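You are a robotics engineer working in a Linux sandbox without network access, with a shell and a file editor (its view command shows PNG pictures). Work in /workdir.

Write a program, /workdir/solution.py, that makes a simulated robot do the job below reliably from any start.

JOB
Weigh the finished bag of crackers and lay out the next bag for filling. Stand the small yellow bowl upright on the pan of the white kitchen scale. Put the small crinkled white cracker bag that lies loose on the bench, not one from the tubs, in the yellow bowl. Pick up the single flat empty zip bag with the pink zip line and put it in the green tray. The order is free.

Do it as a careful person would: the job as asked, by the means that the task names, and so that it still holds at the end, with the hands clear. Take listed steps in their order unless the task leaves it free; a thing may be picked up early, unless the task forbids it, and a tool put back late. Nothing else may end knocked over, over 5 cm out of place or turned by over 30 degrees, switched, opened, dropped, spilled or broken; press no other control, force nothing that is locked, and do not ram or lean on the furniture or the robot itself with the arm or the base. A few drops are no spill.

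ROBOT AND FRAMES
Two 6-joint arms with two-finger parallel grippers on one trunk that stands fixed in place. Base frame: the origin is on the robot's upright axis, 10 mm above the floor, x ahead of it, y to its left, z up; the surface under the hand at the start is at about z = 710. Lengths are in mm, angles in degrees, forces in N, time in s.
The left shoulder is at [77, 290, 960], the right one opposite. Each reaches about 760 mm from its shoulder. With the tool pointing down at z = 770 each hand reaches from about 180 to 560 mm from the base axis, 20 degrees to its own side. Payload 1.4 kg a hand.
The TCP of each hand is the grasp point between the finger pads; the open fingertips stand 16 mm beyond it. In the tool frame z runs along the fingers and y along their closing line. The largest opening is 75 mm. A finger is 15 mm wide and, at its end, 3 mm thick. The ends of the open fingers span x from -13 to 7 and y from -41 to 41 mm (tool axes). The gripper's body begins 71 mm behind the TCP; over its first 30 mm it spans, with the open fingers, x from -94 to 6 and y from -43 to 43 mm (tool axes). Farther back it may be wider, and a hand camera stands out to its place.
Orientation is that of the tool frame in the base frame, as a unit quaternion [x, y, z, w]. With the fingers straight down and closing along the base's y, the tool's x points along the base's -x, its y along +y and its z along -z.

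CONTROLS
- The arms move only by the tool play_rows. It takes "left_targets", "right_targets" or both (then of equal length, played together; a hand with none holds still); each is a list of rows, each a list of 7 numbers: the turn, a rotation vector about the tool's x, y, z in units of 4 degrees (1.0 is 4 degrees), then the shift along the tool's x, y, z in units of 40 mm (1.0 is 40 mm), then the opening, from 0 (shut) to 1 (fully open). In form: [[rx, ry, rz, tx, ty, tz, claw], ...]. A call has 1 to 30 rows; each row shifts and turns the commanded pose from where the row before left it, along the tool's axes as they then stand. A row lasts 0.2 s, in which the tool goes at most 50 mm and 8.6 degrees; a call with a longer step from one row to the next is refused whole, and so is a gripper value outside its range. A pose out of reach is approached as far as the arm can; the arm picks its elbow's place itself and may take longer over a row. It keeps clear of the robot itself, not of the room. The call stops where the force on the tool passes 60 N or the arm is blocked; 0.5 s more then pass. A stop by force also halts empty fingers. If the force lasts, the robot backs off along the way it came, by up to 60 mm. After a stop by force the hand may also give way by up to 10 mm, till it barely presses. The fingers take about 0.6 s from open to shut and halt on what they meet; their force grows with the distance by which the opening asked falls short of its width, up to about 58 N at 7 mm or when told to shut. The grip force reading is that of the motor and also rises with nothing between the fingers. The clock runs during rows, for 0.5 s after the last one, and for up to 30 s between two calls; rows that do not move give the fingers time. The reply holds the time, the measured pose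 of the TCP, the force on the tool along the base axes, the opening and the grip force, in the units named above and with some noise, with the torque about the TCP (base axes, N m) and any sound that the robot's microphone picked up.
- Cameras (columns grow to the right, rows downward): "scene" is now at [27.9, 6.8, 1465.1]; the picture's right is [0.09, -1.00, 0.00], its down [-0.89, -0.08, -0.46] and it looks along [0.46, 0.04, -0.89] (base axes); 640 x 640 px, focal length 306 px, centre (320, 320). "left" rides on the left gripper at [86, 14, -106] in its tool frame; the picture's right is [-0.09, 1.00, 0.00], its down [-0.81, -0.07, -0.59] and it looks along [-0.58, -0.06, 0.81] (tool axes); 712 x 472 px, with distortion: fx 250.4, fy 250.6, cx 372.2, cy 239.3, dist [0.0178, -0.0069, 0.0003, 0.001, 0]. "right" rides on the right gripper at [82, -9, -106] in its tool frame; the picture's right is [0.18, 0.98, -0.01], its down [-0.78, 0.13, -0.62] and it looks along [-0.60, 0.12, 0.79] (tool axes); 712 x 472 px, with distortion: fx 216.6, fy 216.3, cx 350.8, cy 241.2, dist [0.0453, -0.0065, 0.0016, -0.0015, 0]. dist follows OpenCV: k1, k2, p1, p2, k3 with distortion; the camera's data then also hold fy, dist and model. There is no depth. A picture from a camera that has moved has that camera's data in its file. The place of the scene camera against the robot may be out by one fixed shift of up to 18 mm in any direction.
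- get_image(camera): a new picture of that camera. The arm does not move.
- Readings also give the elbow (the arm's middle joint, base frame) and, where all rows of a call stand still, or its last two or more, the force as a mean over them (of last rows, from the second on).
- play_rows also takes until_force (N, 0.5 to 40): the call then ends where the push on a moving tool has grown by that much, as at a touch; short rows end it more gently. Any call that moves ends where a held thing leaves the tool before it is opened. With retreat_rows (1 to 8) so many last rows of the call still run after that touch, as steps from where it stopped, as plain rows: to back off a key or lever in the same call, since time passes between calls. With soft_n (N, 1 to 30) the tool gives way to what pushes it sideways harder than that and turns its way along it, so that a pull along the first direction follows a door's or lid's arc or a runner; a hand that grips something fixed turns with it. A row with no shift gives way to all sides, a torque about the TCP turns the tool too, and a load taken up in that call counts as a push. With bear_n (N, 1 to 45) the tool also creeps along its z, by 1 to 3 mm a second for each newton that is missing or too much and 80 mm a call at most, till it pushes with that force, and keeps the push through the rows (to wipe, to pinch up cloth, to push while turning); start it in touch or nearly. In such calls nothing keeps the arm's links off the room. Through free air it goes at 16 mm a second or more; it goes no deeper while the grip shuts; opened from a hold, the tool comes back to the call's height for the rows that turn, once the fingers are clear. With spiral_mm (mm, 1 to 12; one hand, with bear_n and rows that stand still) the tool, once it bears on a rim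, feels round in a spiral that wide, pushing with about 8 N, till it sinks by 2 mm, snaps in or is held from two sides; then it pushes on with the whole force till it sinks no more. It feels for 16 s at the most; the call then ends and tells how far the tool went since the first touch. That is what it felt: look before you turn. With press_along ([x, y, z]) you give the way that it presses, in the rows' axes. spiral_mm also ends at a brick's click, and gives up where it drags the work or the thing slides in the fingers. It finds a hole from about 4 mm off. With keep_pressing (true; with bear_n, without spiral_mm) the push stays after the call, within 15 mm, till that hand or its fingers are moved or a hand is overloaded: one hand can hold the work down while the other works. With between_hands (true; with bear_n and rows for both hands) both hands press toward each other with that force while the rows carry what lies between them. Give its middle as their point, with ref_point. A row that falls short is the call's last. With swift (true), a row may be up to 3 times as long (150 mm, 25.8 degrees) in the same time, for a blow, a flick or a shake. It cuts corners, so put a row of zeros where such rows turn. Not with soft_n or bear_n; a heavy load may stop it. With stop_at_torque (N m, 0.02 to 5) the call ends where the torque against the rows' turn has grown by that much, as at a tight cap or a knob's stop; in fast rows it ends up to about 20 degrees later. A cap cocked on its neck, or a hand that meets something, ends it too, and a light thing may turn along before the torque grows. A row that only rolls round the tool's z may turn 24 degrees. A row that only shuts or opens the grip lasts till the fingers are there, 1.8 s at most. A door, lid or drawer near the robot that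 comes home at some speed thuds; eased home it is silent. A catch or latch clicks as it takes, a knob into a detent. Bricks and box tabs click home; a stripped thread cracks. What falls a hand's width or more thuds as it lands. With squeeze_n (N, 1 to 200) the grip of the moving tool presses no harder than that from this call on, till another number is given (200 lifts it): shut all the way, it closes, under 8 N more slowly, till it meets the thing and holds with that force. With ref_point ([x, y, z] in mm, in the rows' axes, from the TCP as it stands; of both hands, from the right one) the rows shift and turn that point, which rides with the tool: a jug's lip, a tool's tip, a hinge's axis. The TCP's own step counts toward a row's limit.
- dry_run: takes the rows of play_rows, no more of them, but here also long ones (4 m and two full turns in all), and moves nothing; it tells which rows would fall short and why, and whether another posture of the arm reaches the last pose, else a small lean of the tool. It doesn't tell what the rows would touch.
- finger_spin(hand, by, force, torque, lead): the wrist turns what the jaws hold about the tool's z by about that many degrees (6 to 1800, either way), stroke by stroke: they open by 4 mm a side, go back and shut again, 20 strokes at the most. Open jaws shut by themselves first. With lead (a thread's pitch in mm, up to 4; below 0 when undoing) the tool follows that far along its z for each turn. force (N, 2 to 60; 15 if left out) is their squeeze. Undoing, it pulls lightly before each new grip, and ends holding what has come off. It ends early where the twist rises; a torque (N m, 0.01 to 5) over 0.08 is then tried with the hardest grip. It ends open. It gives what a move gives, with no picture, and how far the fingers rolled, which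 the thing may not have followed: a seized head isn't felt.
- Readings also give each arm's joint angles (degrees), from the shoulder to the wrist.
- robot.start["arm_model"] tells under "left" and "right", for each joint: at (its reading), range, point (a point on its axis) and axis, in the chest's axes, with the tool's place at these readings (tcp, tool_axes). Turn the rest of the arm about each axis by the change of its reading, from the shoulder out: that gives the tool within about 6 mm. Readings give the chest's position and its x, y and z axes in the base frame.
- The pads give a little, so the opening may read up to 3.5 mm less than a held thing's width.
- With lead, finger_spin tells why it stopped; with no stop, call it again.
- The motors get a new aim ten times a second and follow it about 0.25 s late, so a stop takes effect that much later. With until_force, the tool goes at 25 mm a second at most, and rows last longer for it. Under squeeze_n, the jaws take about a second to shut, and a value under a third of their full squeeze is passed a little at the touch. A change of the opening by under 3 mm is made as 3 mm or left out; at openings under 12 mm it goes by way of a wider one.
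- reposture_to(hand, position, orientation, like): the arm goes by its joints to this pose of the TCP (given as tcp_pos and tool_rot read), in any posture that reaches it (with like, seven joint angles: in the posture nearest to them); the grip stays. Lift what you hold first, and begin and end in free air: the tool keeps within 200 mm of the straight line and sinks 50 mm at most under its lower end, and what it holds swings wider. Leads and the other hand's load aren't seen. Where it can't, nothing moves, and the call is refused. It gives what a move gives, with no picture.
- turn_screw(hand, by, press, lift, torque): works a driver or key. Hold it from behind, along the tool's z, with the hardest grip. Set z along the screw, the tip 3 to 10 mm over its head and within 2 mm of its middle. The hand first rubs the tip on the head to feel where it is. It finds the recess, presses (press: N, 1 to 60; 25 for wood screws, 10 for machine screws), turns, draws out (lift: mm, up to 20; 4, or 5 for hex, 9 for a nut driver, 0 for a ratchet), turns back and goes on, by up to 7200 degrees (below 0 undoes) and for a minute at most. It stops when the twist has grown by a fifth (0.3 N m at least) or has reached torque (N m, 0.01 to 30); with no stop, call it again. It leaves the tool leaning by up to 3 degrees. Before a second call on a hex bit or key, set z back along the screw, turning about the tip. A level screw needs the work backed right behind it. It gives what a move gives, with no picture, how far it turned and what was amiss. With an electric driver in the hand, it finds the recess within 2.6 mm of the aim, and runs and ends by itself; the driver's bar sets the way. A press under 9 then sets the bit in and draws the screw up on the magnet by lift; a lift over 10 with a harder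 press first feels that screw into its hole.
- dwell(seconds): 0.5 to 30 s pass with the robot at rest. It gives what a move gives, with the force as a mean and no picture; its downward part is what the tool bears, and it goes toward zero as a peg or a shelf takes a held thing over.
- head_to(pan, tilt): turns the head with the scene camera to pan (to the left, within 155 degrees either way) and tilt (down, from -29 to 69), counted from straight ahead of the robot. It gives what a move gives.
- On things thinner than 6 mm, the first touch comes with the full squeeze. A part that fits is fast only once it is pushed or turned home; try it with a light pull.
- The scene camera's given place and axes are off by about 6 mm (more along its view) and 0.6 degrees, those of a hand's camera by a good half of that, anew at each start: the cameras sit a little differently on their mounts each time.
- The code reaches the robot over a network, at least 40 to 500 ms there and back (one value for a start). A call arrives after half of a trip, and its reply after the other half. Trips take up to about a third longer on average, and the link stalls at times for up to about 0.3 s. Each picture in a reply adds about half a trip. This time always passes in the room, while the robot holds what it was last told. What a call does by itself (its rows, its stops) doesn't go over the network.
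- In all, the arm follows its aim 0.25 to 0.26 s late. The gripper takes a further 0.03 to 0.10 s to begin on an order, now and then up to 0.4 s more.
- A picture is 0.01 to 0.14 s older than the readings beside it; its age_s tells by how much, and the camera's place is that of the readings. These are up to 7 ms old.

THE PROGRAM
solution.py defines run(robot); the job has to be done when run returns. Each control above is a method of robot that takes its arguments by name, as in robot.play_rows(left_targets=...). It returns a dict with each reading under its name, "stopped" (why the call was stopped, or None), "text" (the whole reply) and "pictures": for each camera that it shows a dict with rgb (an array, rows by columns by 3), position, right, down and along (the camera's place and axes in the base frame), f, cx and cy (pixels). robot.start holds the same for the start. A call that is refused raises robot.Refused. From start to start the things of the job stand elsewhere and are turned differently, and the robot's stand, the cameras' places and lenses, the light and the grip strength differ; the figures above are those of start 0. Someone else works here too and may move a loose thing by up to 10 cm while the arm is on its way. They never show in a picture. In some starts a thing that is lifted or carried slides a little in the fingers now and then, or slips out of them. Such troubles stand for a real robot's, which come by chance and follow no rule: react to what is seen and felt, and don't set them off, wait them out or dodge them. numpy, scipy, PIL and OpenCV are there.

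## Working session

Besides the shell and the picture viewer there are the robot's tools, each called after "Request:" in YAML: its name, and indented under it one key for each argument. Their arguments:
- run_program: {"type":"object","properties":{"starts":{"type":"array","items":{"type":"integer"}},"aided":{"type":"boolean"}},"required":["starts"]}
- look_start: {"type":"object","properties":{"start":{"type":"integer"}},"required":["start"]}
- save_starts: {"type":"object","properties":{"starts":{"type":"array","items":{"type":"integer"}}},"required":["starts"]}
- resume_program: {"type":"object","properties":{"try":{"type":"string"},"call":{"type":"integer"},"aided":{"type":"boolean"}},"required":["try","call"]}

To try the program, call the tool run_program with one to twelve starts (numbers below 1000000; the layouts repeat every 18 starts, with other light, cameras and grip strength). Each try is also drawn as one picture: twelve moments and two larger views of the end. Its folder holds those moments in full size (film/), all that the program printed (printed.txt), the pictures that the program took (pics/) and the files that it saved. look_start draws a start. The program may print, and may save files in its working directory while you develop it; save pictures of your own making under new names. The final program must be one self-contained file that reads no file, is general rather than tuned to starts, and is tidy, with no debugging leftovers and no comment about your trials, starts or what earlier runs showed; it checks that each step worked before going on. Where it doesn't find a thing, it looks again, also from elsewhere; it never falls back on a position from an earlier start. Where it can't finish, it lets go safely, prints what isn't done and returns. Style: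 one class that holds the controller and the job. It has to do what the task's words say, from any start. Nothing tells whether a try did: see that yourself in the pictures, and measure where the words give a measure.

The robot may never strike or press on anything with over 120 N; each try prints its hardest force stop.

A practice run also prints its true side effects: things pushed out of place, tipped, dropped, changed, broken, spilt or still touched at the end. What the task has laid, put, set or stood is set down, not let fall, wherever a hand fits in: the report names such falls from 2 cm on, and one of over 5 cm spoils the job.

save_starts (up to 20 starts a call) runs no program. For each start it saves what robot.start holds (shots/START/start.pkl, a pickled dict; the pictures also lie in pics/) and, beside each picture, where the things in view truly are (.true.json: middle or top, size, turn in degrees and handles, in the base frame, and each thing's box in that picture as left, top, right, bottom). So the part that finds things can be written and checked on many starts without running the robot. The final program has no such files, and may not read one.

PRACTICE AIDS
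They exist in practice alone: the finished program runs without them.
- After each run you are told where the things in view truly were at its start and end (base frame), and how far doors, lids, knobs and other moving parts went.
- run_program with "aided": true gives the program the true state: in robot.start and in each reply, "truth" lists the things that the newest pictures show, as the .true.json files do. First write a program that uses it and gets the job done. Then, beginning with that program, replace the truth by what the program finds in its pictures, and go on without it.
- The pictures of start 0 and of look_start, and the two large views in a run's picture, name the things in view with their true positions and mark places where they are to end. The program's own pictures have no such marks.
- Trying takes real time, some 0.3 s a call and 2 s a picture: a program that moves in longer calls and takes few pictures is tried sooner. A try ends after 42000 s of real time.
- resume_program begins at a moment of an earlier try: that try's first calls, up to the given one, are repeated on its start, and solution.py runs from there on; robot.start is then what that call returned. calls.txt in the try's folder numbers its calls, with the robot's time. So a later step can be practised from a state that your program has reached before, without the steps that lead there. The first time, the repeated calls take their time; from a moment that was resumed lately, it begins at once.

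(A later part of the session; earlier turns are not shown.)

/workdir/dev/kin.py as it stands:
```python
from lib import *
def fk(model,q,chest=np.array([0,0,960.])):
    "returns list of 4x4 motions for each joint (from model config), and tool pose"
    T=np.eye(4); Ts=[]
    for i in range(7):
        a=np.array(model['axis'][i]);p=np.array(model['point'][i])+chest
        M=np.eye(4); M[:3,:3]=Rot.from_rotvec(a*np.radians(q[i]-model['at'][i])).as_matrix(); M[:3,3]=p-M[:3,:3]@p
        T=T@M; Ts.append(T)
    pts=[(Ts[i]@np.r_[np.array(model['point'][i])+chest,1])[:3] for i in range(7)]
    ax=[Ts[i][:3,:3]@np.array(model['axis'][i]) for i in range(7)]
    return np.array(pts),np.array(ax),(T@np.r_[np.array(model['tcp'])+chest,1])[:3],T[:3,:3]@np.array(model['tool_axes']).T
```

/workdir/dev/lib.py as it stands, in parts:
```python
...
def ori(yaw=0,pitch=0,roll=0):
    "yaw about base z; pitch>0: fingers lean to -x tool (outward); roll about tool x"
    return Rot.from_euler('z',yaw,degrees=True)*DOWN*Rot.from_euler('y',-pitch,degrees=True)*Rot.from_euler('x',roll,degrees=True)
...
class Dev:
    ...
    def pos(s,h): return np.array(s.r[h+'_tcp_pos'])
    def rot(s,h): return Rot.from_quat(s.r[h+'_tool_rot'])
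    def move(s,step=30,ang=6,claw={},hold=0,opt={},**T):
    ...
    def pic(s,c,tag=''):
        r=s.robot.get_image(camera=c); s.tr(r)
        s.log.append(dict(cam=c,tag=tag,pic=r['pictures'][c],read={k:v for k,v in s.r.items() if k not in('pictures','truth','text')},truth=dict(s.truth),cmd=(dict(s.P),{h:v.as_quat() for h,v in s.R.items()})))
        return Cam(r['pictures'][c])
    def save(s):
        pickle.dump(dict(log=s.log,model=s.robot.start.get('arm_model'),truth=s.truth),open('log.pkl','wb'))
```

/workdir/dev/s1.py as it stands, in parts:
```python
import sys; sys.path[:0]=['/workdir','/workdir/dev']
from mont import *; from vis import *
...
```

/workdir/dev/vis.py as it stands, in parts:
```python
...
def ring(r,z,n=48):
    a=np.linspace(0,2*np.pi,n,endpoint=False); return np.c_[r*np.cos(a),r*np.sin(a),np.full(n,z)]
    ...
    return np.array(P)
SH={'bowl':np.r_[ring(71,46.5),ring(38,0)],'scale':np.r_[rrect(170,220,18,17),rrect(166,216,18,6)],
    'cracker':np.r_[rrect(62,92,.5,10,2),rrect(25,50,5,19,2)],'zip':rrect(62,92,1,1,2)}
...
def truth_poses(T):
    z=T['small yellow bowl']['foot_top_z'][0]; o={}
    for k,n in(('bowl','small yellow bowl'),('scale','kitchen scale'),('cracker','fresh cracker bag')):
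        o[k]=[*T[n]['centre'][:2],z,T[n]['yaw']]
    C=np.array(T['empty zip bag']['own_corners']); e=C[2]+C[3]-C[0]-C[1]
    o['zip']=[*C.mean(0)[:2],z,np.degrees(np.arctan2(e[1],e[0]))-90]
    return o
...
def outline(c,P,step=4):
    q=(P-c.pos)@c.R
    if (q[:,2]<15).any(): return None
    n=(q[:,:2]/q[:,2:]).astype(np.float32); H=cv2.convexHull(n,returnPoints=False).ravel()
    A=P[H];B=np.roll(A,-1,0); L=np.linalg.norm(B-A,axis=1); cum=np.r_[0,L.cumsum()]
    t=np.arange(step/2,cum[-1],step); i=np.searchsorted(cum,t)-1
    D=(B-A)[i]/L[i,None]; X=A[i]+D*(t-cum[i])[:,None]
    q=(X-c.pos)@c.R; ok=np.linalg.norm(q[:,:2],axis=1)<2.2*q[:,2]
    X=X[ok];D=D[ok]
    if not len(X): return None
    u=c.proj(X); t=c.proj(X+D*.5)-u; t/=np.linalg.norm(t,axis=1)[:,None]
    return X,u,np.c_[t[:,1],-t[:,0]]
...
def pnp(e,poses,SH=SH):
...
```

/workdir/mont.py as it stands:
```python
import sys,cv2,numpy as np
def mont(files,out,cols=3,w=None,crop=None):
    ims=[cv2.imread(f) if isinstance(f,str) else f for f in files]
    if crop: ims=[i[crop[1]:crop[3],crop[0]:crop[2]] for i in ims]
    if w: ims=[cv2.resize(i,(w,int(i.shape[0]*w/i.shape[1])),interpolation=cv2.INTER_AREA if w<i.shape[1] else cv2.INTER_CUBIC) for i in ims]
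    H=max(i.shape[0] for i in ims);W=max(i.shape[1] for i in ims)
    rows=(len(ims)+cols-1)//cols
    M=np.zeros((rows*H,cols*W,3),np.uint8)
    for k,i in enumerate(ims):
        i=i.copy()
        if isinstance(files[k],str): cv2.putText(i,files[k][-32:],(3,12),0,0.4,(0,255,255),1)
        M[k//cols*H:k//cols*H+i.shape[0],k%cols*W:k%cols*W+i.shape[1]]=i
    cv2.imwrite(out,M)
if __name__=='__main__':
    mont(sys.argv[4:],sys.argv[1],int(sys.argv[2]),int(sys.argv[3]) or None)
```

View /workdir/tmp/a.png

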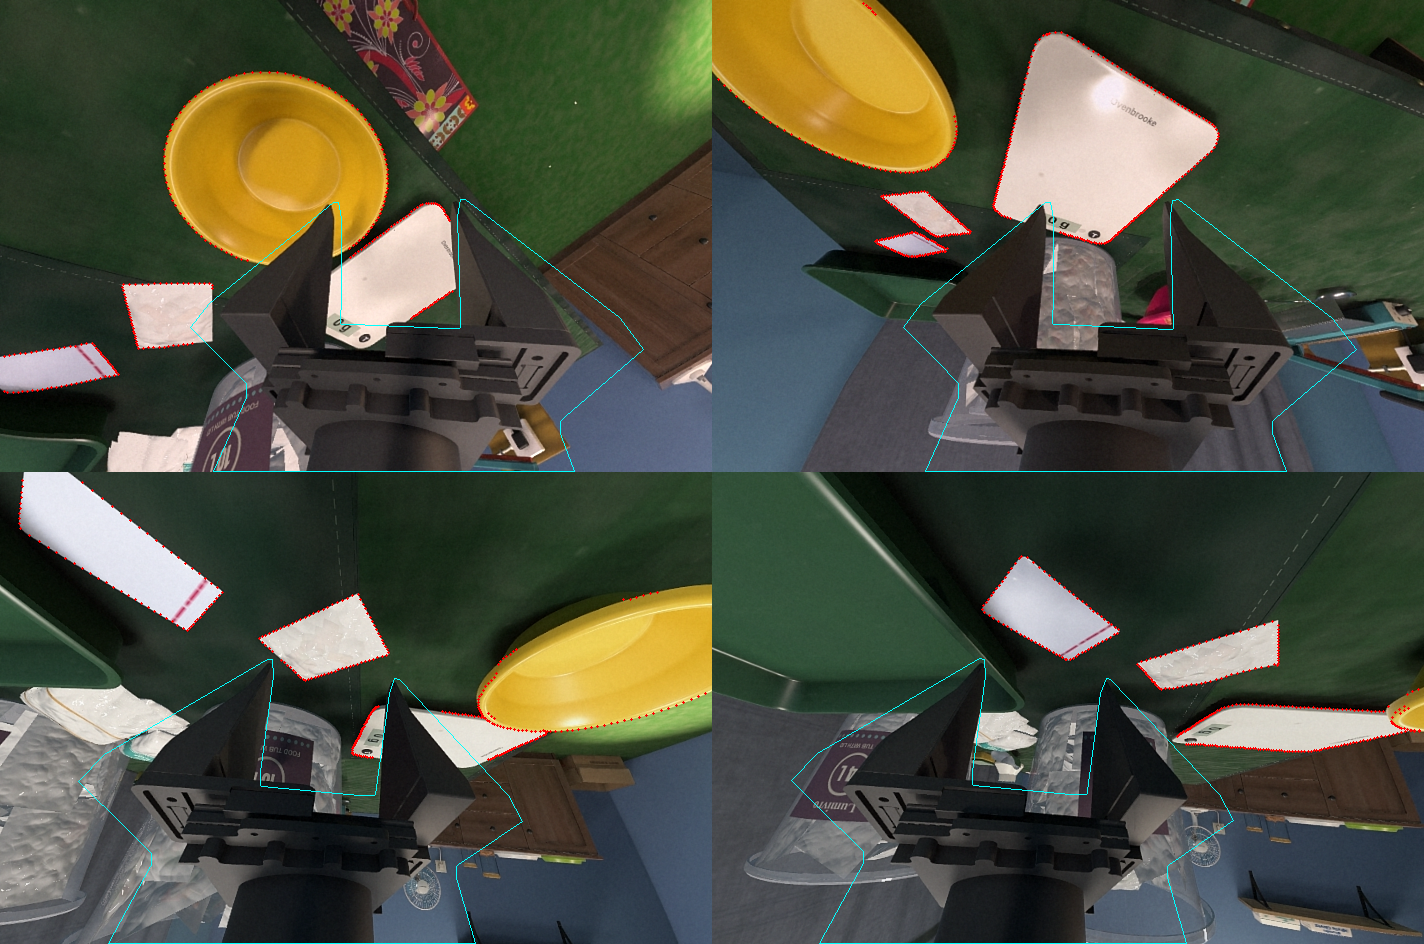

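```bash
cd /workdir; cat > dev/mk.sh <<'E'
cat dev/lib.py dev/kin.py dev/vis.py dev/ext.py dev/$1.py | grep -v "^from \(lib\|kin\|vis\) import" > solution.py
E
python3 - <<'E'
s=open('dev/vis.py').read()
s=s.replace("""    X=X[ok];D=D[ok]
""","""    if len(P)==96: ok&=X[:,2]>P[:,2].max()-.1
    X=X[ok];D=D[ok]
""").replace("ring(38,0)","ring(50,0)")
open('dev/vis.py','w').write(s)
E
cat > dev/ext.py <<'E'
class Dev2(Dev):
    verbose=False
    def __init__(s,robot):
        super().__init__(robot); s.err={'left':np.zeros(7),'right':np.zeros(7)}
    def cal(s,h,skip=()):
        s.pic(h,'cal'); x,r,n,*_=pnp(s.log[-1],{k:v for k,v in truth_poses(s.truth).items() if k not in skip}); s.err[h]=x; return x.round(1),round(r,2),n
    def rd(s,h,p,R):
        x=s.err[h]; return np.array(p,float)-x[:3],Rot.from_rotvec(-np.radians(x[3:6]))*R
    def go(s,h,p,R,fine=0,claw=None,**k):
        p,R=s.rd(h,p,R)
        if claw is not None: s.claw[h]=claw
        s.move(**{h:(p,R)},**k)
        for i in range(fine):
            s.move(**{h:(s.P[h]+.7*(p-s.pos(h)),Rot.from_rotvec(.7*(R*s.rot(h).inv()).as_rotvec())*s.R[h])},hold=1)
    def by(s,h,v,claw=None,**k):
        if claw is not None: s.claw[h]=claw
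        s.move(**{h:(s.P[h]+v,s.R[h])},**k)
    def true(s,h):
        x=s.err[h]; return s.pos(h)+x[:3],Rot.from_rotvec(np.radians(x[3:6]))*s.rot(h)
    def fingers(s,h,cs,**opt):
        s.r=s.robot.play_rows(**{h+'_targets':[[0,0,0,0,0,0,float(c)] for c in cs]},**opt); s.claw[h]=float(cs[-1])
E
cat > dev/e4.py <<'E'
def run(robot):
    d=Dev2(robot); h='right'
    d.move(left=([270,400,1000],ori()),right=([270,-400,1000],ori()),hold=2)
    d.pic('scene','park')
    T=d.truth
    z=T['small yellow bowl']['foot_top_z'][0]
    def Z(): return [T['empty zip bag'][k] for k in('centre','top_z','lies_open')]
    d.move(right=([330,-150,z+200],ori(0,15)),left=([300,50,z+110],ori(-30,25)))
    for gap,roll,press in TR:
        C=np.array(T['empty zip bag']['own_corners']); zp=C.mean(0); zp[2]=z; e=C[1]-C[0]; yaw=np.degrees(np.arctan2(e[1],e[0]))
        R=Rot.from_euler('z',yaw,degrees=True)*Rot.from_euler('x',roll,degrees=True)*ori(0,15)
        d.go(h,zp+[-20,0,90],R,claw=gap/75,hold=1); print(d.cal(h))
        d.go(h,zp+[0,0,30],R,fine=1,hold=1)
        d.by(h,[0,0,-14-5-press],step=5,hold=3); p,Q=d.true(h)
        print('  gap',gap,'roll',roll,'press',press,'true',(p-zp).round(1),'roll %.1f'%np.degrees(Q.as_matrix()[2,1]),'lag',(d.pos(h)-d.P[h]).round(1),d.r[h+'_mean force'])
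        d.fingers(h,list(np.linspace(gap/75,0,8)[1:])+[0,0]); g=d.r[h+'_finger_gap']; d.pic(h,'shut'); a=Z()
        d.go(h,zp+[0,0,70],R,step=10,hold=2); d.pic(h,'up'); d.pic('left','up'); b=Z(); g2=d.r[h+'_finger_gap']
        d.go(h,zp+[0,0,20],R,step=10,hold=2); d.fingers(h,[.2,.4,.6,.6]); d.go(h,zp+[-20,0,90],R,step=15); d.pic(h,'left')
        print('  ',g,a,g2,b,Z())
    d.save()
TR=[(50,0,10),(50,1,10),(50,-1,10),(50,2,20),(50,-2,20),(30,0,10)]
E
sh dev/mk.sh e4
```

```text
(no output)
```

Request:
run_program:
  starts: [0]
  aided: true

```text
start 0: the program ran to its end; ended at 128 s after 87 calls; force stops 0; side effects: none; picture: runs/008_start0/film.png
truly, at the start (base frame, mm): small yellow bowl middle [313.0, 155.0, 734.0], turned 42.0 degrees; kitchen scale pan top [439.0, 282.0, 728.0], turned 49.0 degrees; fresh cracker bag middle [383.0, -12.0, 720.0], turned -104.0 degrees; weighing bowl top [313.0, 155.0, 714.0], turned 42.0 degrees; empty zip bag middle [473.0, -99.0, 711.0], its own corners [[437.0, -142.0, 711.0], [499.0, -149.0, 711.0], [509.0, -58.0, 711.0], [448.0, -51.0, 711.0]], 100% lying open; green tray top [599.0, -285.0, 714.0], turned 136.0 degrees; mixed cracker bag middle [550.0, 84.0, 863.0], turned -85.0 degrees; mixed cracker bag middle [560.0, 160.0, 876.0], turned -121.0 degrees; mixed cracker bag middle [585.0, 101.0, 908.0], turned 110.0 degrees; mixed cracker bag middle [559.0, 142.0, 811.0], turned -128.0 degrees; mixed cracker bag middle [588.0, 31.0, 890.0], turned 16.0 degrees; mixed cracker bag middle [606.0, 125.0, 898.0], turned -135.0 degrees; kitchen scale middle [452.0, 270.0, 719.0], turned 49.0 degrees; mixed cracker bag middle [620.0, 195.0, 899.0], turned -154.0 degrees; mixed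 cracker bag middle [598.0, 12.0, 851.0], turned 154.0 degrees; mixed cracker bag middle [628.0, 75.0, 897.0], turned -41.0 degrees
truly, at the end (base frame, mm): small yellow bowl middle [313.0, 155.0, 734.0], turned 42.0 degrees; kitchen scale pan top [439.0, 282.0, 728.0], turned 49.0 degrees; fresh cracker bag middle [383.0, -12.0, 720.0], turned -104.0 degrees; weighing bowl top [313.0, 155.0, 714.0], turned 42.0 degrees; empty zip bag middle [483.0, -113.0, 718.0], its own corners [[459.0, -142.0, 714.0], [505.0, -128.0, 715.0], [512.0, -100.0, 714.0], [487.0, -83.0, 719.0]], 42% lying open; green tray top [607.0, -293.0, 714.0], turned 135.0 degrees; mixed cracker bag middle [598.0, 12.0, 851.0], turned 154.0 degrees; mixed cracker bag middle [576.0, 41.0, 759.0], turned -47.0 degrees; hanging edge of the table cloth middle [446.0, -247.0, 653.0], its own corners [[289.0, -95.0, 491.0], [612.0, -410.0, 665.0], [613.0, -410.0, 690.0], [280.0, -83.0, 690.0]], 37% lying open; mixed cracker bag middle [557.0, 71.0, 813.0], turned -68.0 degrees; mixed cracker bag middle [588.0, 31.0, 890.0], turned 16.0 degrees; mixed cracker bag middle [636.0, 11.0, 760.0], turned -4.0 degrees; mixed cracker bag middle [550.0, 84.0, 863.0], turned -85.0 degrees; mixed cracker bag middle [620.0, 55.0, 825.0], turned 38.0 degrees; banded zip bag bundle middle [694.0, -105.0, 742.0], turned -21.0 degrees; mixed cracker bag middle [666.0, 1.0, 894.0], turned 16.0 degrees
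truly, parts that move: kitchen scale tare button slides from 0 (shut) to 2 (open) mm: -0 at the start, -0 to -0 on the way, -0 at the end
(array([-8.8,  8.2,  7.3,  1.1, -4.5,  1. , -0. ]), np.float64(0.15), 196)
  gap 50 roll 0 press 10 true [ 4.5  4.6 21.9] roll 0.7 lag [ 3.5  4.7 23.9] [-7.7, -2.11, 9.86]
   1.4 [[485.0, -93.0, 715.0], 735.0, 0.65] 1.4 [[467.0, -99.0, 745.0], 765.0, 0.64] [[475.0, -96.0, 715.0], 733.0, 0.77]
(array([-8.1, -0.4,  8.6,  1. , -1.9,  1.2, -3.4]), np.float64(0.09), 115)
  gap 50 roll 1 press 10 true [ 1.3  0.5 22.7] roll 0.9 lag [ 2.7  0.4 26.5] [-6.33, -3.05, 10.65]
   1.4 [[488.0, -84.0, 714.0], 734.0, 0.57] 1.4 [[472.0, -91.0, 745.0], 767.0, 0.5] [[481.0, -85.0, 716.0], 736.0, 0.65]
(array([-8.1,  4.4,  6.8,  1.1, -3. ,  1.2, -3. ]), np.float64(0.07), 122)
  gap 50 roll -1 press 10 true [ 8.2  4.9 21. ] roll -0.2 lag [ 6.6  5.  23.2] [-5.2, -2.25, 7.23]
   1.8 [[498.0, -73.0, 719.0], 736.0, 0.29] 1.8 [[478.0, -83.0, 755.0], 775.0, 0.27] [[487.0, -86.0, 718.0], 737.0, 0.47]
(array([-7. , 10. ,  1.3,  0.9, -4.5,  1.2, -2.4]), np.float64(0.17), 207)
  gap 50 roll 2 press 20 true [ 5.5  4.9 16. ] roll 2.5 lag [ 3.6  5.1 27.8] [-7.12, -2.56, 9.73]
   1.8 [[486.0, -101.0, 722.0], 736.0, 0.31] 1.8 [[473.0, -95.0, 765.0], 779.0, 0.28] [[481.0, -97.0, 719.0], 736.0, 0.46]
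(array([-4.6, 10.8, -1. ,  1. , -4.2,  1.1, -3. ]), np.float64(0.13), 242)
  gap 50 roll -2 press 20 true [ 6.2  3.1 13.4] roll -1.8 lag [ 3.7  5.1 25. ] [-4.8, -1.8, 9.32]
   1.8 [[497.0, -93.0, 721.0], 735.0, 0.27] 1.8 [[477.0, -103.0, 767.0], 780.0, 0.26] [[483.0, -102.0, 719.0], 733.0, 0.44]
(array([-5.8, 11.8, -0.3,  0.9, -4.2,  1.4, -2.9]), np.float64(0.2), 259)
  gap 30 roll 0 press 10 true [ 4.7  2.5 14. ] roll 0.1 lag [ 2.2  3.1 16.4] [-5.74, -1.68, 5.96]
   2.2 [[492.0, -103.0, 719.0], 735.0, 0.3] 2.2 [[479.0, -110.0, 767.0], 783.0, 0.27] [[483.0, -113.0, 718.0], 733.0, 0.42]
```

```bash
cd /workdir; cat > dev/show.py <<'E'
import sys; sys.path[:0]=['/workdir','/workdir/dev']
from mont import *; import pickle
# usage: run idx,idx,.. cols width [crop x0 y0 x1 y1]
L=pickle.load(open(f'/workdir/runs/{sys.argv[1]}/log.pkl','rb'))['log']; ims=[]
for i in eval(sys.argv[2]):
    im=L[i]['pic']['rgb'][:,:,::-1].copy()
    if len(sys.argv)>5: x0,y0,x1,y1=map(int,sys.argv[5:9]); im=im[y0:y1,x0:x1].copy()
    cv2.putText(im,f"{i} {L[i]['cam']} {L[i]['tag']}",(3,12),0,.4,(0,255,255)); ims.append(im)
mont(ims,'/workdir/tmp/a.png',int(sys.argv[3]),int(sys.argv[4]))
E
python3 dev/show.py 008_start0 "[1,2,3,4,5,6]" 3 500 200 110 520 340
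```

```text
(no output)
```

View /workdir/tmp/a.png

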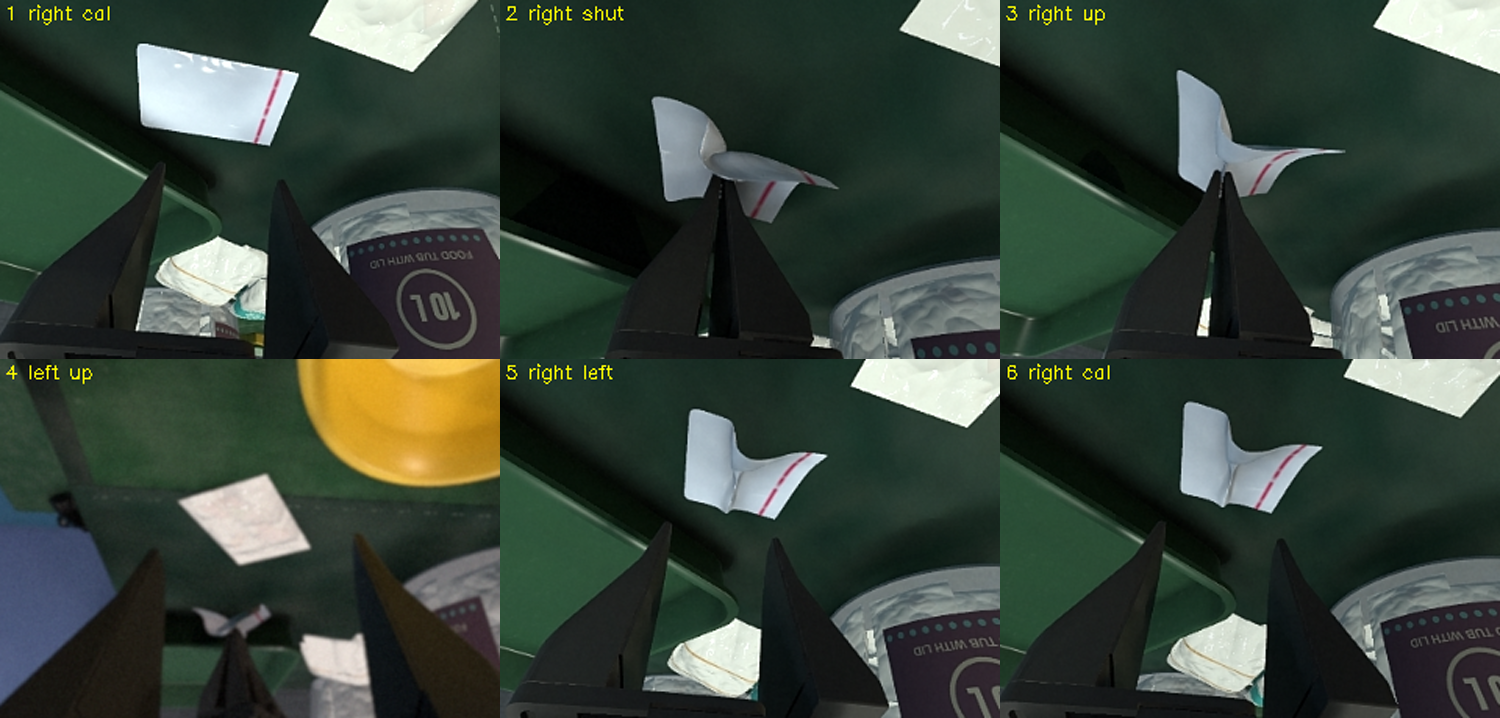

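```bash
cd /workdir; python3 - <<'E'
import sys; sys.path[:0]=['/workdir','/workdir/dev']
from mont import *; import pickle
L=pickle.load(open('runs/008_start0/log.pkl','rb'))['log']
print([(i,e['tag'],e['truth']['green tray']['top'][:2]) for i,e in enumerate(L) if i==0 or e['truth']['green tray']['top']!=L[i-1]['truth']['green tray']['top']])
T=pickle.load(open('runs/007_start0/log.pkl','rb'))['truth']; print(T['green tray body'],T['banded zip bag bundle'])
ims=[cv2.imread('shots/12/pics/000_right.png')[60:300,150:510],cv2.imread('shots/12/pics/000_left.png')[120:360,40:400],cv2.imread('shots/3/pics/000_right.png')[120:360,80:440]]
mont(ims,'tmp/a.png',3,600)
E
```

```text
[(0, 'park', [599.0, -285.0]), (2, 'shut', [603.0, -289.0]), (17, 'shut', [605.0, -291.0]), (27, 'shut', [606.0, -293.0]), (30, 'left', [607.0, -293.0])]
{'name': 'green tray', 'centre': [599.0, -285.0, 733.0], 'size': [350.0, 250.0, 45.0], 'yaw': 136.0, 'tilt': 0, 'foot_top_z': [710.0, 755.0]} {'name': 'banded zip bag bundle', 'centre': [694.0, -105.0, 742.0], 'size': [135.0, 94.0, 33.0], 'yaw': -21.0, 'tilt': 16, 'foot_top_z': [708.0, 777.0]}
```

View /workdir/tmp/a.png

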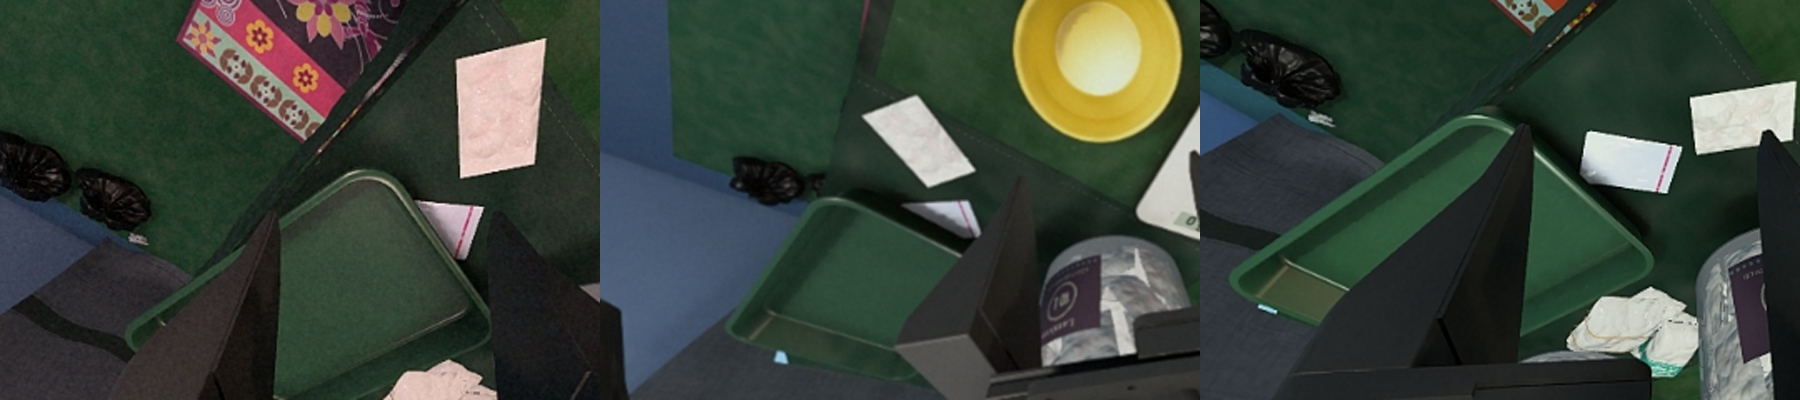

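Request:
save_starts:
  starts: [30,48,18,19,22,1000,500012]

```text
shots/30: start.pkl, pics/000_scene.true.json, pics/000_right.true.json, pics/000_left.true.json
shots/48: start.pkl, pics/000_scene.true.json, pics/000_right.true.json, pics/000_left.true.json
shots/18: start.pkl, pics/000_scene.true.json, pics/000_right.true.json, pics/000_left.true.json
shots/19: start.pkl, pics/000_scene.true.json, pics/000_right.true.json, pics/000_left.true.json
shots/22: start.pkl, pics/000_scene.true.json, pics/000_right.true.json, pics/000_left.true.json
shots/1000: start.pkl, pics/000_scene.true.json, pics/000_right.true.json, pics/000_left.true.json
shots/500012: start.pkl, pics/000_scene.true.json, pics/000_right.true.json, pics/000_left.true.json
```

```bash
cd /workdir; python3 -c "
import json,pickle
for s in [12,30,48,0,18,1,19,4,22,10,1000,8,500012]:
    th={}
    for c in ['scene','left','right']:
        for o in json.load(open(f'shots/{s}/pics/000_{c}.true.json'))['things']: th[o['name']]=o
    d=pickle.load(open(f'shots/{s}/start.pkl','rb'))
    print(s,[([int(v) for v in th[n].get('centre',th[n].get('top'))],th[n].get('yaw'),th[n].get('size',[0])[0]) for n in ['small yellow bowl','fresh cracker bag','empty zip bag','green tray'] if n in th],d['pictures']['scene']['position'],[p['f'] for p in d['pictures'].values()],d['head pan, tilt'])
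import numpy as np
from scipy.spatial.transform import Rotation as Rot
for h in ('left','right'):
  A=[]
  for s in range(18):
    d=pickle.load(open(f'shots/{s}/start.pkl','rb')); R=Rot.from_quat(d[h+'_tool_rot']); p=d['pictures'][h]
    A.append([*R.inv().apply(p['position']-d[h+'_tcp_pos']),*R.inv().apply(p['along']),p['f'],*p['dist'][:2],*p['rgb'].shape[:2]])
  print(h,np.min(A,0).round(2).tolist(),np.max(A,0).round(2).tolist())
"
```

```text
12 [([314, 118, 749], 149.0, 142.0), ([380, -84, 735], -77.0, 62.0), ([491, -121, 725], None, 0), ([599, -245, 729], 127.0, 317.0)] [  31.6   11.4 1468.8] [311.1, 244.6, 205.8] [8.4, 60.1]
30 [([314, 118, 749], 149.0, 142.0), ([380, -84, 735], -77.0, 62.0), ([491, -121, 725], None, 0), ([599, -245, 729], 127.0, 317.0)] [  34.6   17.  1472.6] [257.9, 286.4, 284.8] [11.9, 57.4]
48 [([314, 118, 749], 149.0, 142.0), ([380, -84, 735], -77.0, 62.0), ([491, -121, 725], None, 0), ([599, -245, 729], 127.0, 317.0)] [  21.4    9.1 1460.4] [331.8, 244.4, 220.9] [7.7, 66.7]
0 [([313, 155, 734], 42.0, 142.0), ([383, -12, 720], -104.0, 62.0), ([473, -99, 711], None, 0), ([599, -285, 714], 136.0, 317.0)] [  27.9    6.8 1465.1] [306.4, 216.6, 250.4] [5.2, 62.8]
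18 [([313, 155, 734], 42.0, 142.0), ([383, -12, 720], -104.0, 62.0), ([473, -99, 711], None, 0), ([599, -285, 714], 136.0, 317.0)] [  37.7   11.1 1474.6] [317.1, 277.2, 240.7] [7.6, 56.0]
1 [([333, 134, 745], -81.0, 142.0), ([426, -34, 731], 12.0, 62.0), ([471, -140, 722], None, 0), ([583, -327, 725], -49.0, 317.0)] [  30.3    6.8 1467.1] [276.0, 268.4, 224.3] [5.0, 61.3]
19 [([333, 133, 745], -81.0, 142.0), ([426, -34, 731], 12.0, 62.0), ([471, -140, 722], None, 0), ([583, -327, 725], -49.0, 317.0)] [  34.3   -8.6 1470.9] [287.9, 232.6, 244.6] [-6.1, 58.5]
4 [([320, 150, 751], 133.0, 142.0), ([439, 14, 737], -25.0, 62.0), ([560, -63, 728], None, 0), ([700, -219, 731], 145.0, 317.0)] [  24.1   -1.7 1461.9] [301.6, 216.4, 267.4] [-1.4, 65.4]
22 [([320, 150, 751], 133.0, 142.0), ([439, 14, 737], -25.0, 62.0), ([560, -63, 728], None, 0), ([700, -220, 731], 145.0, 317.0)] [  26.1    9.6 1463.8] [300.9, 197.7, 225.9] [7.6, 63.8]
10 [([295, 88, 747], -117.0, 142.0), ([356, -87, 733], 53.0, 62.0), ([475, -150, 723], None, 0), ([620, -367, 727], 142.0, 317.0)] [  25.2  -10.2 1463.3] [285.4, 258.8, 276.3] [-8.2, 64.3]
1000 [([295, 88, 747], -117.0, 142.0), ([356, -87, 733], 53.0, 62.0), ([475, -150, 723], None, 0), ([620, -367, 727], 142.0, 317.0)] [  33.8    5.1 1470.2] [288.5, 237.1, 254.4] [3.7, 59.1]
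8 [([308, 131, 743], 148.0, 142.0), ([388, -46, 729], 118.0, 62.0), ([528, -129, 720], None, 0), ([635, -319, 723], -50.0, 317.0)] [  25.5    6.9 1463.2] [324.1, 231.9, 241.7] [5.5, 64.3]
500012 [([308, 131, 743], 148.0, 142.0), ([388, -46, 729], 118.0, 62.0), ([528, -129, 720], None, 0), ([635, -319, 723], -50.0, 317.0)] [  24.9   -4.6 1462.6] [250.2, 222.6, 254.8] [-3.7, 64.8]
left [77.0, 2.4, -111.46, -0.68, -0.13, 0.74, 205.8, 0.02, -0.03, 472.0, 712.0] [86.63, 13.09, -105.92, -0.55, 0.01, 0.84, 277.8, 0.09, 0.01, 472.0, 712.0]
right [75.61, -14.3, -110.55, -0.68, -0.01, 0.74, 213.7, 0.01, -0.03, 472.0, 712.0] [89.68, -3.08, -104.59, -0.54, 0.13, 0.84, 268.4, 0.09, 0.01, 472.0, 712.0]
```

```bash
cd /workdir; cat > dev/e5.py <<'E'
def run(robot):
    d=Dev2(robot); h='right'
    d.move(left=([270,400,1000],ori()),right=([270,-400,1000],ori()),hold=2)
    d.pic('scene','park')
    T=d.truth
    z=T['small yellow bowl']['foot_top_z'][0]
    def S(t): 
        d.pic(h,t); print(t,[[T[n][k] for k in('centre','yaw','tilt')] for n in('fresh cracker bag','small yellow bowl')],'tcp',d.true(h)[0].round(1),'lag',(d.pos(h)-d.P[h]).round(1),d.r[h+'_finger_gap'],d.r[h+'_grasp_force'],d.r['stopped'] or '')
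    c=np.array([*T['fresh cracker bag']['centre'][:2],z]); b=np.array([*T['small yellow bowl']['centre'][:2],z]); pan=np.array(T['kitchen scale pan']['top'])
    R=ori(-14,15)
    d.move(right=([330,-100,z+200],R))
    d.go(h,c+[-20,0,90],R,hold=1); print(d.cal(h))
    d.go(h,c+[0,0,45],R,hold=1,fine=1); d.go(h,c+[0,0,20],R,step=6,hold=1,fine=1); S('down')
    d.fingers(h,[0,0,0],squeeze_n=6); S('shut')
    d.go(h,c+[0,0,85],R,step=10,hold=2); S('up')
    R=ori(60,15)
    d.go(h,b+[0,0,85],R,step=20,hold=2,fine=1); S('over')
    for t in(45,35,27): d.go(h,b+[0,0,t],R,step=6,hold=2); S('in')
    d.fingers(h,[.96,.96]); S('open')
    d.go(h,b+[0,0,100],R,step=10,hold=2); S('out')
    d.move(right=([270,-400,1000],ori()))
    h='left'; u=np.array([np.cos(np.radians(150)),np.sin(np.radians(150)),0]); R=ori(-120,0,-20)
    d.go(h,b+u*80+[0,0,130],R,hold=2,claw=.45); print(d.cal(h,['cracker']))
    d.go(h,b+u*76+[0,0,75],R,hold=1,fine=1)
    d.go(h,b+u*65+[0,0,42],R,hold=1,fine=1,step=6); S('down')
    d.fingers(h,[0,0,0],squeeze_n=25); S('shut')
    d.go(h,b+u*65+[0,0,82],R,hold=2,step=8); S('up')
    u=np.array([-1,0,0.]); R=ori(-90,0,-20)
    d.go(h,pan+u*65+[0,0,64],R,hold=2,step=15,fine=1); S('over')
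    for t in(44,38,32): d.go(h,pan+u*65+[0,0,t],R,step=6,hold=2); S('on')
    d.fingers(h,[.4,.4]); S('open')
    d.go(h,pan+u*90+[0,0,120],R,hold=2,step=10); S('out')
    d.move(left=([270,400,1000],ori())); d.pic('scene')
    d.save()
E
sh dev/mk.sh e5
```

```text
(no output)
```

Request:
run_program:
  starts: [0]
  aided: true

```text
start 0: the program crashed; ended at 19 s after 12 calls; force stops 0; side effects: filled bag is still touched; picture: runs/010_start0/film.png
truly, at the start (base frame, mm): small yellow bowl middle [313.0, 155.0, 734.0], turned 42.0 degrees; kitchen scale pan top [439.0, 282.0, 728.0], turned 49.0 degrees; fresh cracker bag middle [383.0, -12.0, 720.0], turned -104.0 degrees; weighing bowl top [313.0, 155.0, 714.0], turned 42.0 degrees; empty zip bag middle [473.0, -99.0, 711.0], its own corners [[437.0, -142.0, 711.0], [499.0, -149.0, 711.0], [509.0, -58.0, 711.0], [448.0, -51.0, 711.0]], 100% lying open; green tray top [599.0, -285.0, 714.0], turned 136.0 degrees; mixed cracker bag middle [550.0, 84.0, 863.0], turned -85.0 degrees; mixed cracker bag middle [560.0, 160.0, 876.0], turned -121.0 degrees; mixed cracker bag middle [585.0, 101.0, 908.0], turned 110.0 degrees; mixed cracker bag middle [559.0, 142.0, 811.0], turned -128.0 degrees; mixed cracker bag middle [588.0, 31.0, 890.0], turned 16.0 degrees; mixed cracker bag middle [606.0, 125.0, 898.0], turned -135.0 degrees; kitchen scale middle [452.0, 270.0, 719.0], turned 49.0 degrees; mixed cracker bag middle [620.0, 195.0, 899.0], turned -154.0 degrees; mixed cracker bag middle [598.0, 12.0, 851.0], turned 154.0 degrees; mixed cracker bag middle [628.0, 75.0, 897.0], turned -41.0 degrees
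truly, at the end (base frame, mm): small yellow bowl middle [313.0, 155.0, 734.0], turned 42.0 degrees; kitchen scale pan top [439.0, 282.0, 728.0], turned 49.0 degrees; fresh cracker bag middle [384.0, -13.0, 724.0]; weighing bowl top [313.0, 155.0, 714.0], turned 42.0 degrees; empty zip bag middle [473.0, -99.0, 711.0], its own corners [[437.0, -142.0, 711.0], [499.0, -149.0, 711.0], [509.0, -58.0, 711.0], [448.0, -51.0, 711.0]], 100% lying open; green tray top [599.0, -285.0, 714.0], turned 136.0 degrees; mixed cracker bag middle [576.0, 41.0, 759.0], turned -47.0 degrees; hanging edge of the table cloth middle [446.0, -247.0, 653.0], its own corners [[289.0, -95.0, 491.0], [612.0, -410.0, 665.0], [613.0, -410.0, 690.0], [280.0, -83.0, 690.0]], 37% lying open; mixed cracker bag middle [567.0, 102.0, 744.0], turned 16.0 degrees; mixed cracker bag middle [550.0, 84.0, 863.0], turned -85.0 degrees; mixed cracker bag middle [559.0, 142.0, 811.0], turned -128.0 degrees; mixed cracker bag middle [598.0, 12.0, 851.0], turned 154.0 degrees; mixed cracker bag middle [636.0, 11.0, 760.0], turned -4.0 degrees; mixed cracker bag middle [614.0, 84.0, 785.0], turned 177.0 degrees; mixed cracker bag middle [588.0, 31.0, 890.0], turned 16.0 degrees; mixed cracker bag middle [620.0, 55.0, 825.0], turned 38.0 degrees
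truly, parts that move: kitchen scale tare button slides from 0 (shut) to 2 (open) mm: -0 at the start, -0 to -0 on the way, -0 at the end
(array([-9.8, 10.1,  6.2,  2. , -3.9,  0.7,  0.1]), np.float64(0.11), 255)
down [[[383.0, -12.0, 720.0], -104.0, 0], [[313.0, 155.0, 734.0], 42.0, 0]] tcp [384.1 -10.7 733. ] lag [2.  2.9 6.1] 74.9 0.1 
Traceback (most recent call last):
  File "solution.py", line 182, in run
    d.fingers(h,[0,0,0],squeeze_n=6); S('shut')
                                      ~^^^^^^^^
  File "solution.py", line 176, in S
    d.pic(h,t); print(t,[[T[n][k] for k in('centre','yaw','tilt')] for n in('fresh cracker bag','small yellow bowl')],'tcp',d.true(h)[0].round(1),'lag',(d.pos(h)-d.P[h]).round(1),d.r[h+'_finger_gap'],d.r[h+'_grasp_force'],d.r['stopped'] or '')
                          ~~~~^^^
KeyError: 'yaw'
```

```bash
cd /workdir; head -10 runs/010_start0/printed.txt runs/009_start0/printed.txt 2>/dev/null; python3 dev/show.py $(ls runs | tail -1) "[2,4,8,10,11,12,14,15,20]" 3 560 100 20 640 380
```

```text
==> runs/010_start0/printed.txt <==
(array([-9.8, 10.1,  6.2,  2. , -3.9,  0.7,  0.1]), np.float64(0.11), 255)
down [[[383.0, -12.0, 720.0], -104.0, 0], [[313.0, 155.0, 734.0], 42.0, 0]] tcp [384.1 -10.7 733. ] lag [2.  2.9 6.1] 74.9 0.1 
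Traceback (most recent call last):
  File "solution.py", line 182, in run
    d.fingers(h,[0,0,0],squeeze_n=6); S('shut')
  File "/workdir/dev/show.py", line 4, in <module>
    L=pickle.load(open(f'/workdir/runs/{sys.argv[1]}/log.pkl','rb'))['log']; ims=[]
                  ~~~~^^^^^^^^^^^^^^^^^^^^^^^^^^^^^^^^^^^^^^^^^^^^^
FileNotFoundError: [Errno 2] No such file or directory: '/workdir/runs/010_start0/log.pkl'
```

View /workdir/tmp/a.png

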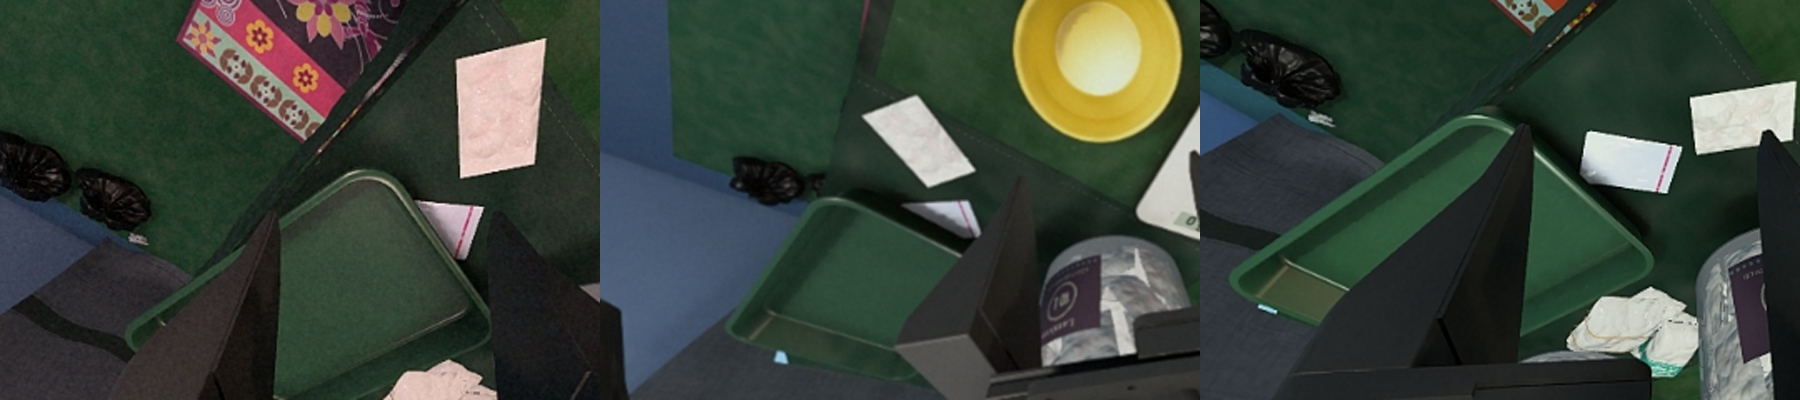

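```bash
cd /workdir; sed -i "s/\[T\[n\]\[k\] for k in('centre','yaw','tilt')\]/[T[n].get(k) for k in('centre','yaw','tilt')]/" dev/e5.py; sed -i "s/z,T\[n\]\['yaw'\]\]/z,T[n].get('yaw',0)]/" dev/vis.py; sed -i "s/S('shut')$/S('shut'); print(T['fresh cracker bag'])/" dev/e5.py; sh dev/mk.sh e5
```

```text
(no output)
```

Request:
run_program:
  starts: [0]
  aided: true

```text
start 0: the program ran to its end; ended at 74 s after 54 calls; force stops 0; side effects: none; picture: runs/011_start0/film.png
truly, at the start (base frame, mm): small yellow bowl middle [313.0, 155.0, 734.0], turned 42.0 degrees; kitchen scale pan top [439.0, 282.0, 728.0], turned 49.0 degrees; fresh cracker bag middle [383.0, -12.0, 720.0], turned -104.0 degrees; weighing bowl top [313.0, 155.0, 714.0], turned 42.0 degrees; empty zip bag middle [473.0, -99.0, 711.0], its own corners [[437.0, -142.0, 711.0], [499.0, -149.0, 711.0], [509.0, -58.0, 711.0], [448.0, -51.0, 711.0]], 100% lying open; green tray top [599.0, -285.0, 714.0], turned 136.0 degrees; mixed cracker bag middle [550.0, 84.0, 863.0], turned -85.0 degrees; mixed cracker bag middle [560.0, 160.0, 876.0], turned -121.0 degrees; mixed cracker bag middle [585.0, 101.0, 908.0], turned 110.0 degrees; mixed cracker bag middle [559.0, 142.0, 811.0], turned -128.0 degrees; mixed cracker bag middle [588.0, 31.0, 890.0], turned 16.0 degrees; mixed cracker bag middle [606.0, 125.0, 898.0], turned -135.0 degrees; kitchen scale middle [452.0, 270.0, 719.0], turned 49.0 degrees; mixed cracker bag middle [620.0, 195.0, 899.0], turned -154.0 degrees; mixed cracker bag middle [598.0, 12.0, 851.0], turned 154.0 degrees; mixed cracker bag middle [628.0, 75.0, 897.0], turned -41.0 degrees
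truly, at the end (base frame, mm): small yellow bowl middle [313.0, 154.0, 734.0], turned 42.0 degrees; kitchen scale pan top [439.0, 282.0, 728.0], turned 49.0 degrees; fresh cracker bag middle [315.0, 159.0, 730.0]; weighing bowl top [313.0, 154.0, 714.0], turned 42.0 degrees; empty zip bag middle [473.0, -99.0, 711.0], its own corners [[437.0, -142.0, 711.0], [499.0, -149.0, 711.0], [509.0, -58.0, 711.0], [448.0, -51.0, 711.0]], 100% lying open; green tray top [599.0, -285.0, 714.0], turned 136.0 degrees; kitchen scale middle [452.0, 270.0, 719.0], turned 49.0 degrees; mixed cracker bag middle [560.0, 160.0, 876.0], turned -121.0 degrees; mixed cracker bag middle [620.0, 195.0, 899.0], turned -154.0 degrees; hanging edge of the table cloth middle [446.0, -247.0, 653.0], its own corners [[289.0, -95.0, 491.0], [612.0, -410.0, 665.0], [613.0, -410.0, 690.0], [280.0, -83.0, 690.0]], 37% lying open; mixed cracker bag middle [610.0, 195.0, 841.0], turned -167.0 degrees; mixed cracker bag middle [606.0, 125.0, 898.0], turned -135.0 degrees; mixed cracker bag middle [585.0, 101.0, 908.0], turned 110.0 degrees; mixed cracker bag middle [606.0, 166.0, 850.0], turned -123.0 degrees; kitchen scale tare button middle [553.0, 256.0, 729.0], slid to -0.0 (shut 0.0, open 2.0); mixed cracker bag middle [559.0, 142.0, 811.0], turned -128.0 degrees
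truly, parts that move: kitchen scale tare button slides from 0 (shut) to 2 (open) mm: -0 at the start, -0 to -0 on the way, -0 at the end
, 724.0], 'corners': [[428.0, -18.0, 718.0], [358.0, 24.0, 716.0], [342.0, -24.0, 718.0], [423.0, -30.0, 716.0]], 'top_z': 744.0}
up [[[380.0, -16.0, 777.0], None, None], [[313.0, 155.0, 734.0], 42.0, 0]] tcp [379.6 -16.1 785.8] lag [-3.4 -4.1 -9.2] 5.4 10.7 
over [[[315.0, 154.0, 786.0], None, None], [[313.0, 155.0, 734.0], 42.0, 0]] tcp [314.4 155.5 796.8] lag [ 2.7 -0.6  3.2] 5.4 10.1 
in [[[316.0, 155.0, 753.0], None, None], [[313.0, 155.0, 734.0], 42.0, 0]] tcp [315.4 156.3 762.8] lag [2.4 1.3 7.8] 5.4 10.0 
in [[[315.0, 154.0, 741.0], None, None], [[313.0, 155.0, 734.0], 42.0, 0]] tcp [315.2 155.5 751.5] lag [2.2 0.5 6.5] 5.4 9.9 
in [[[315.0, 154.0, 735.0], None, None], [[313.0, 155.0, 734.0], 42.0, 0]] tcp [315.7 156.  744.8] lag [2.7 1.  7.8] 5.4 10.0 
open [[[315.0, 158.0, 730.0], None, None], [[313.0, 154.0, 734.0], 42.0, 0]] tcp [315.6 155.9 743.8] lag [2.6 0.9 6.8] 71.6 0.1 
out [[[315.0, 159.0, 730.0], None, None], [[313.0, 154.0, 734.0], 42.0, 0]] tcp [312.9 151.6 798.3] lag [ -0.1  -3.4 -11.7] 71.6 0.0 
(array([ 0.1,  1. ,  1.1,  0.1, -0.1, -1.2,  0.6]), np.float64(0.34), 245)
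down [[[315.0, 159.0, 730.0], None, None], [[313.0, 154.0, 734.0], 42.0, 0]] tcp [253.3 196.7 822.6] lag [ -7.5  17.5 122.1] 33.5 0.0 
shut [[[315.0, 159.0, 730.0], None, None], [[313.0, 154.0, 734.0], 42.0, 0]] tcp [253.  196.7 821.5] lag [ -7.8  17.5 121. ] 0.0 43.9 
{'name': 'fresh cracker bag', 'centre': [315.0, 159.0, 730.0], 'corners': [[348.0, 183.0, 727.0], [327.0, 195.0, 727.0], [271.0, 141.0, 725.0], [322.0, 109.0, 728.0]], 'top_z': 754.0}
up [[[315.0, 159.0, 730.0], None, None], [[313.0, 154.0, 734.0], 42.0, 0]] tcp [248.7 206.7 912.2] lag [ -8.   19.2 120.2] 0.0 44.6 
over [[[315.0, 159.0, 730.0], None, None], [[313.0, 154.0, 734.0], 42.0, 0]] tcp [372.9 289.3 831.3] lag [-13.3  25.4 121.2] 0.0 44.8 
on [[[315.0, 159.0, 730.0], None, None], [[313.0, 154.0, 734.0], 42.0, 0]] tcp [356.  309.4 886.1] lag [-18.   27.4 114.1] 0.0 44.7 
on [[[315.0, 159.0, 730.0], None, None], [[313.0, 154.0, 734.0], 42.0, 0]] tcp [359.5 308.8 886.9] lag [-14.5  26.8 120.9] 0.0 44.5 
on [[[315.0, 159.0, 730.0], None, None], [[313.0, 154.0, 734.0], 42.0, 0]] tcp [360.2 308.5 881.9] lag [-13.8  26.5 121.9] 0.0 44.5 
open [[[315.0, 159.0, 730.0], None, None], [[313.0, 154.0, 734.0], 42.0, 0]] tcp [360.5 308.1 881.1] lag [-13.5  26.1 121.1] 29.9 0.0 
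out [[[315.0, 159.0, 730.0], None, None], [[313.0, 154.0, 734.0], 42.0, 0]] tcp [333.5 307.2 961.9] lag [-15.5  25.2 113.9] 29.9 0.0
```

```bash
cd /workdir; head -10 runs/011_start0/printed.txt; python3 dev/show.py $(ls runs | tail -1) "[2,4,8,10,11,12,14,15,20]" 3 560 100 20 640 380
```

```text
(array([-9.6, 10.2,  6.6,  2. , -3.9,  0.7,  0.2]), np.float64(0.11), 255)
down [[[383.0, -12.0, 720.0], -104.0, 0], [[313.0, 155.0, 734.0], 42.0, 0]] tcp [383.6 -11.3 732. ] lag [2.1 2.1 5.3] 74.9 0.1 
shut [[[384.0, -12.0, 724.0], None, None], [[313.0, 155.0, 734.0], 42.0, 0]] tcp [383.5 -12.  731.9] lag [2.  1.4 5.2] 5.4 10.5 
{'name': 'fresh cracker bag', 'centre': [384.0, -12.0, 724.0], 'corners': [[428.0, -18.0, 718.0], [358.0, 24.0, 716.0], [342.0, -24.0, 718.0], [423.0, -30.0, 716.0]], 'top_z': 744.0}
up [[[380.0, -16.0, 777.0], None, None], [[313.0, 155.0, 734.0], 42.0, 0]] tcp [379.6 -16.1 785.8] lag [-3.4 -4.1 -9.2] 5.4 10.7 
over [[[315.0, 154.0, 786.0], None, None], [[313.0, 155.0, 734.0], 42.0, 0]] tcp [314.4 155.5 796.8] lag [ 2.7 -0.6  3.2] 5.4 10.1 
in [[[316.0, 155.0, 753.0], None, None], [[313.0, 155.0, 734.0], 42.0, 0]] tcp [315.4 156.3 762.8] lag [2.4 1.3 7.8] 5.4 10.0 
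in [[[315.0, 154.0, 741.0], None, None], [[313.0, 155.0, 734.0], 42.0, 0]] tcp [315.2 155.5 751.5] lag [2.2 0.5 6.5] 5.4 9.9 
in [[[315.0, 154.0, 735.0], None, None], [[313.0, 155.0, 734.0], 42.0, 0]] tcp [315.7 156.  744.8] lag [2.7 1.  7.8] 5.4 10.0 
open [[[315.0, 158.0, 730.0], None, None], [[313.0, 154.0, 734.0], 42.0, 0]] tcp [315.6 155.9 743.8] lag [2.6 0.9 6.8] 71.6 0.1 
```

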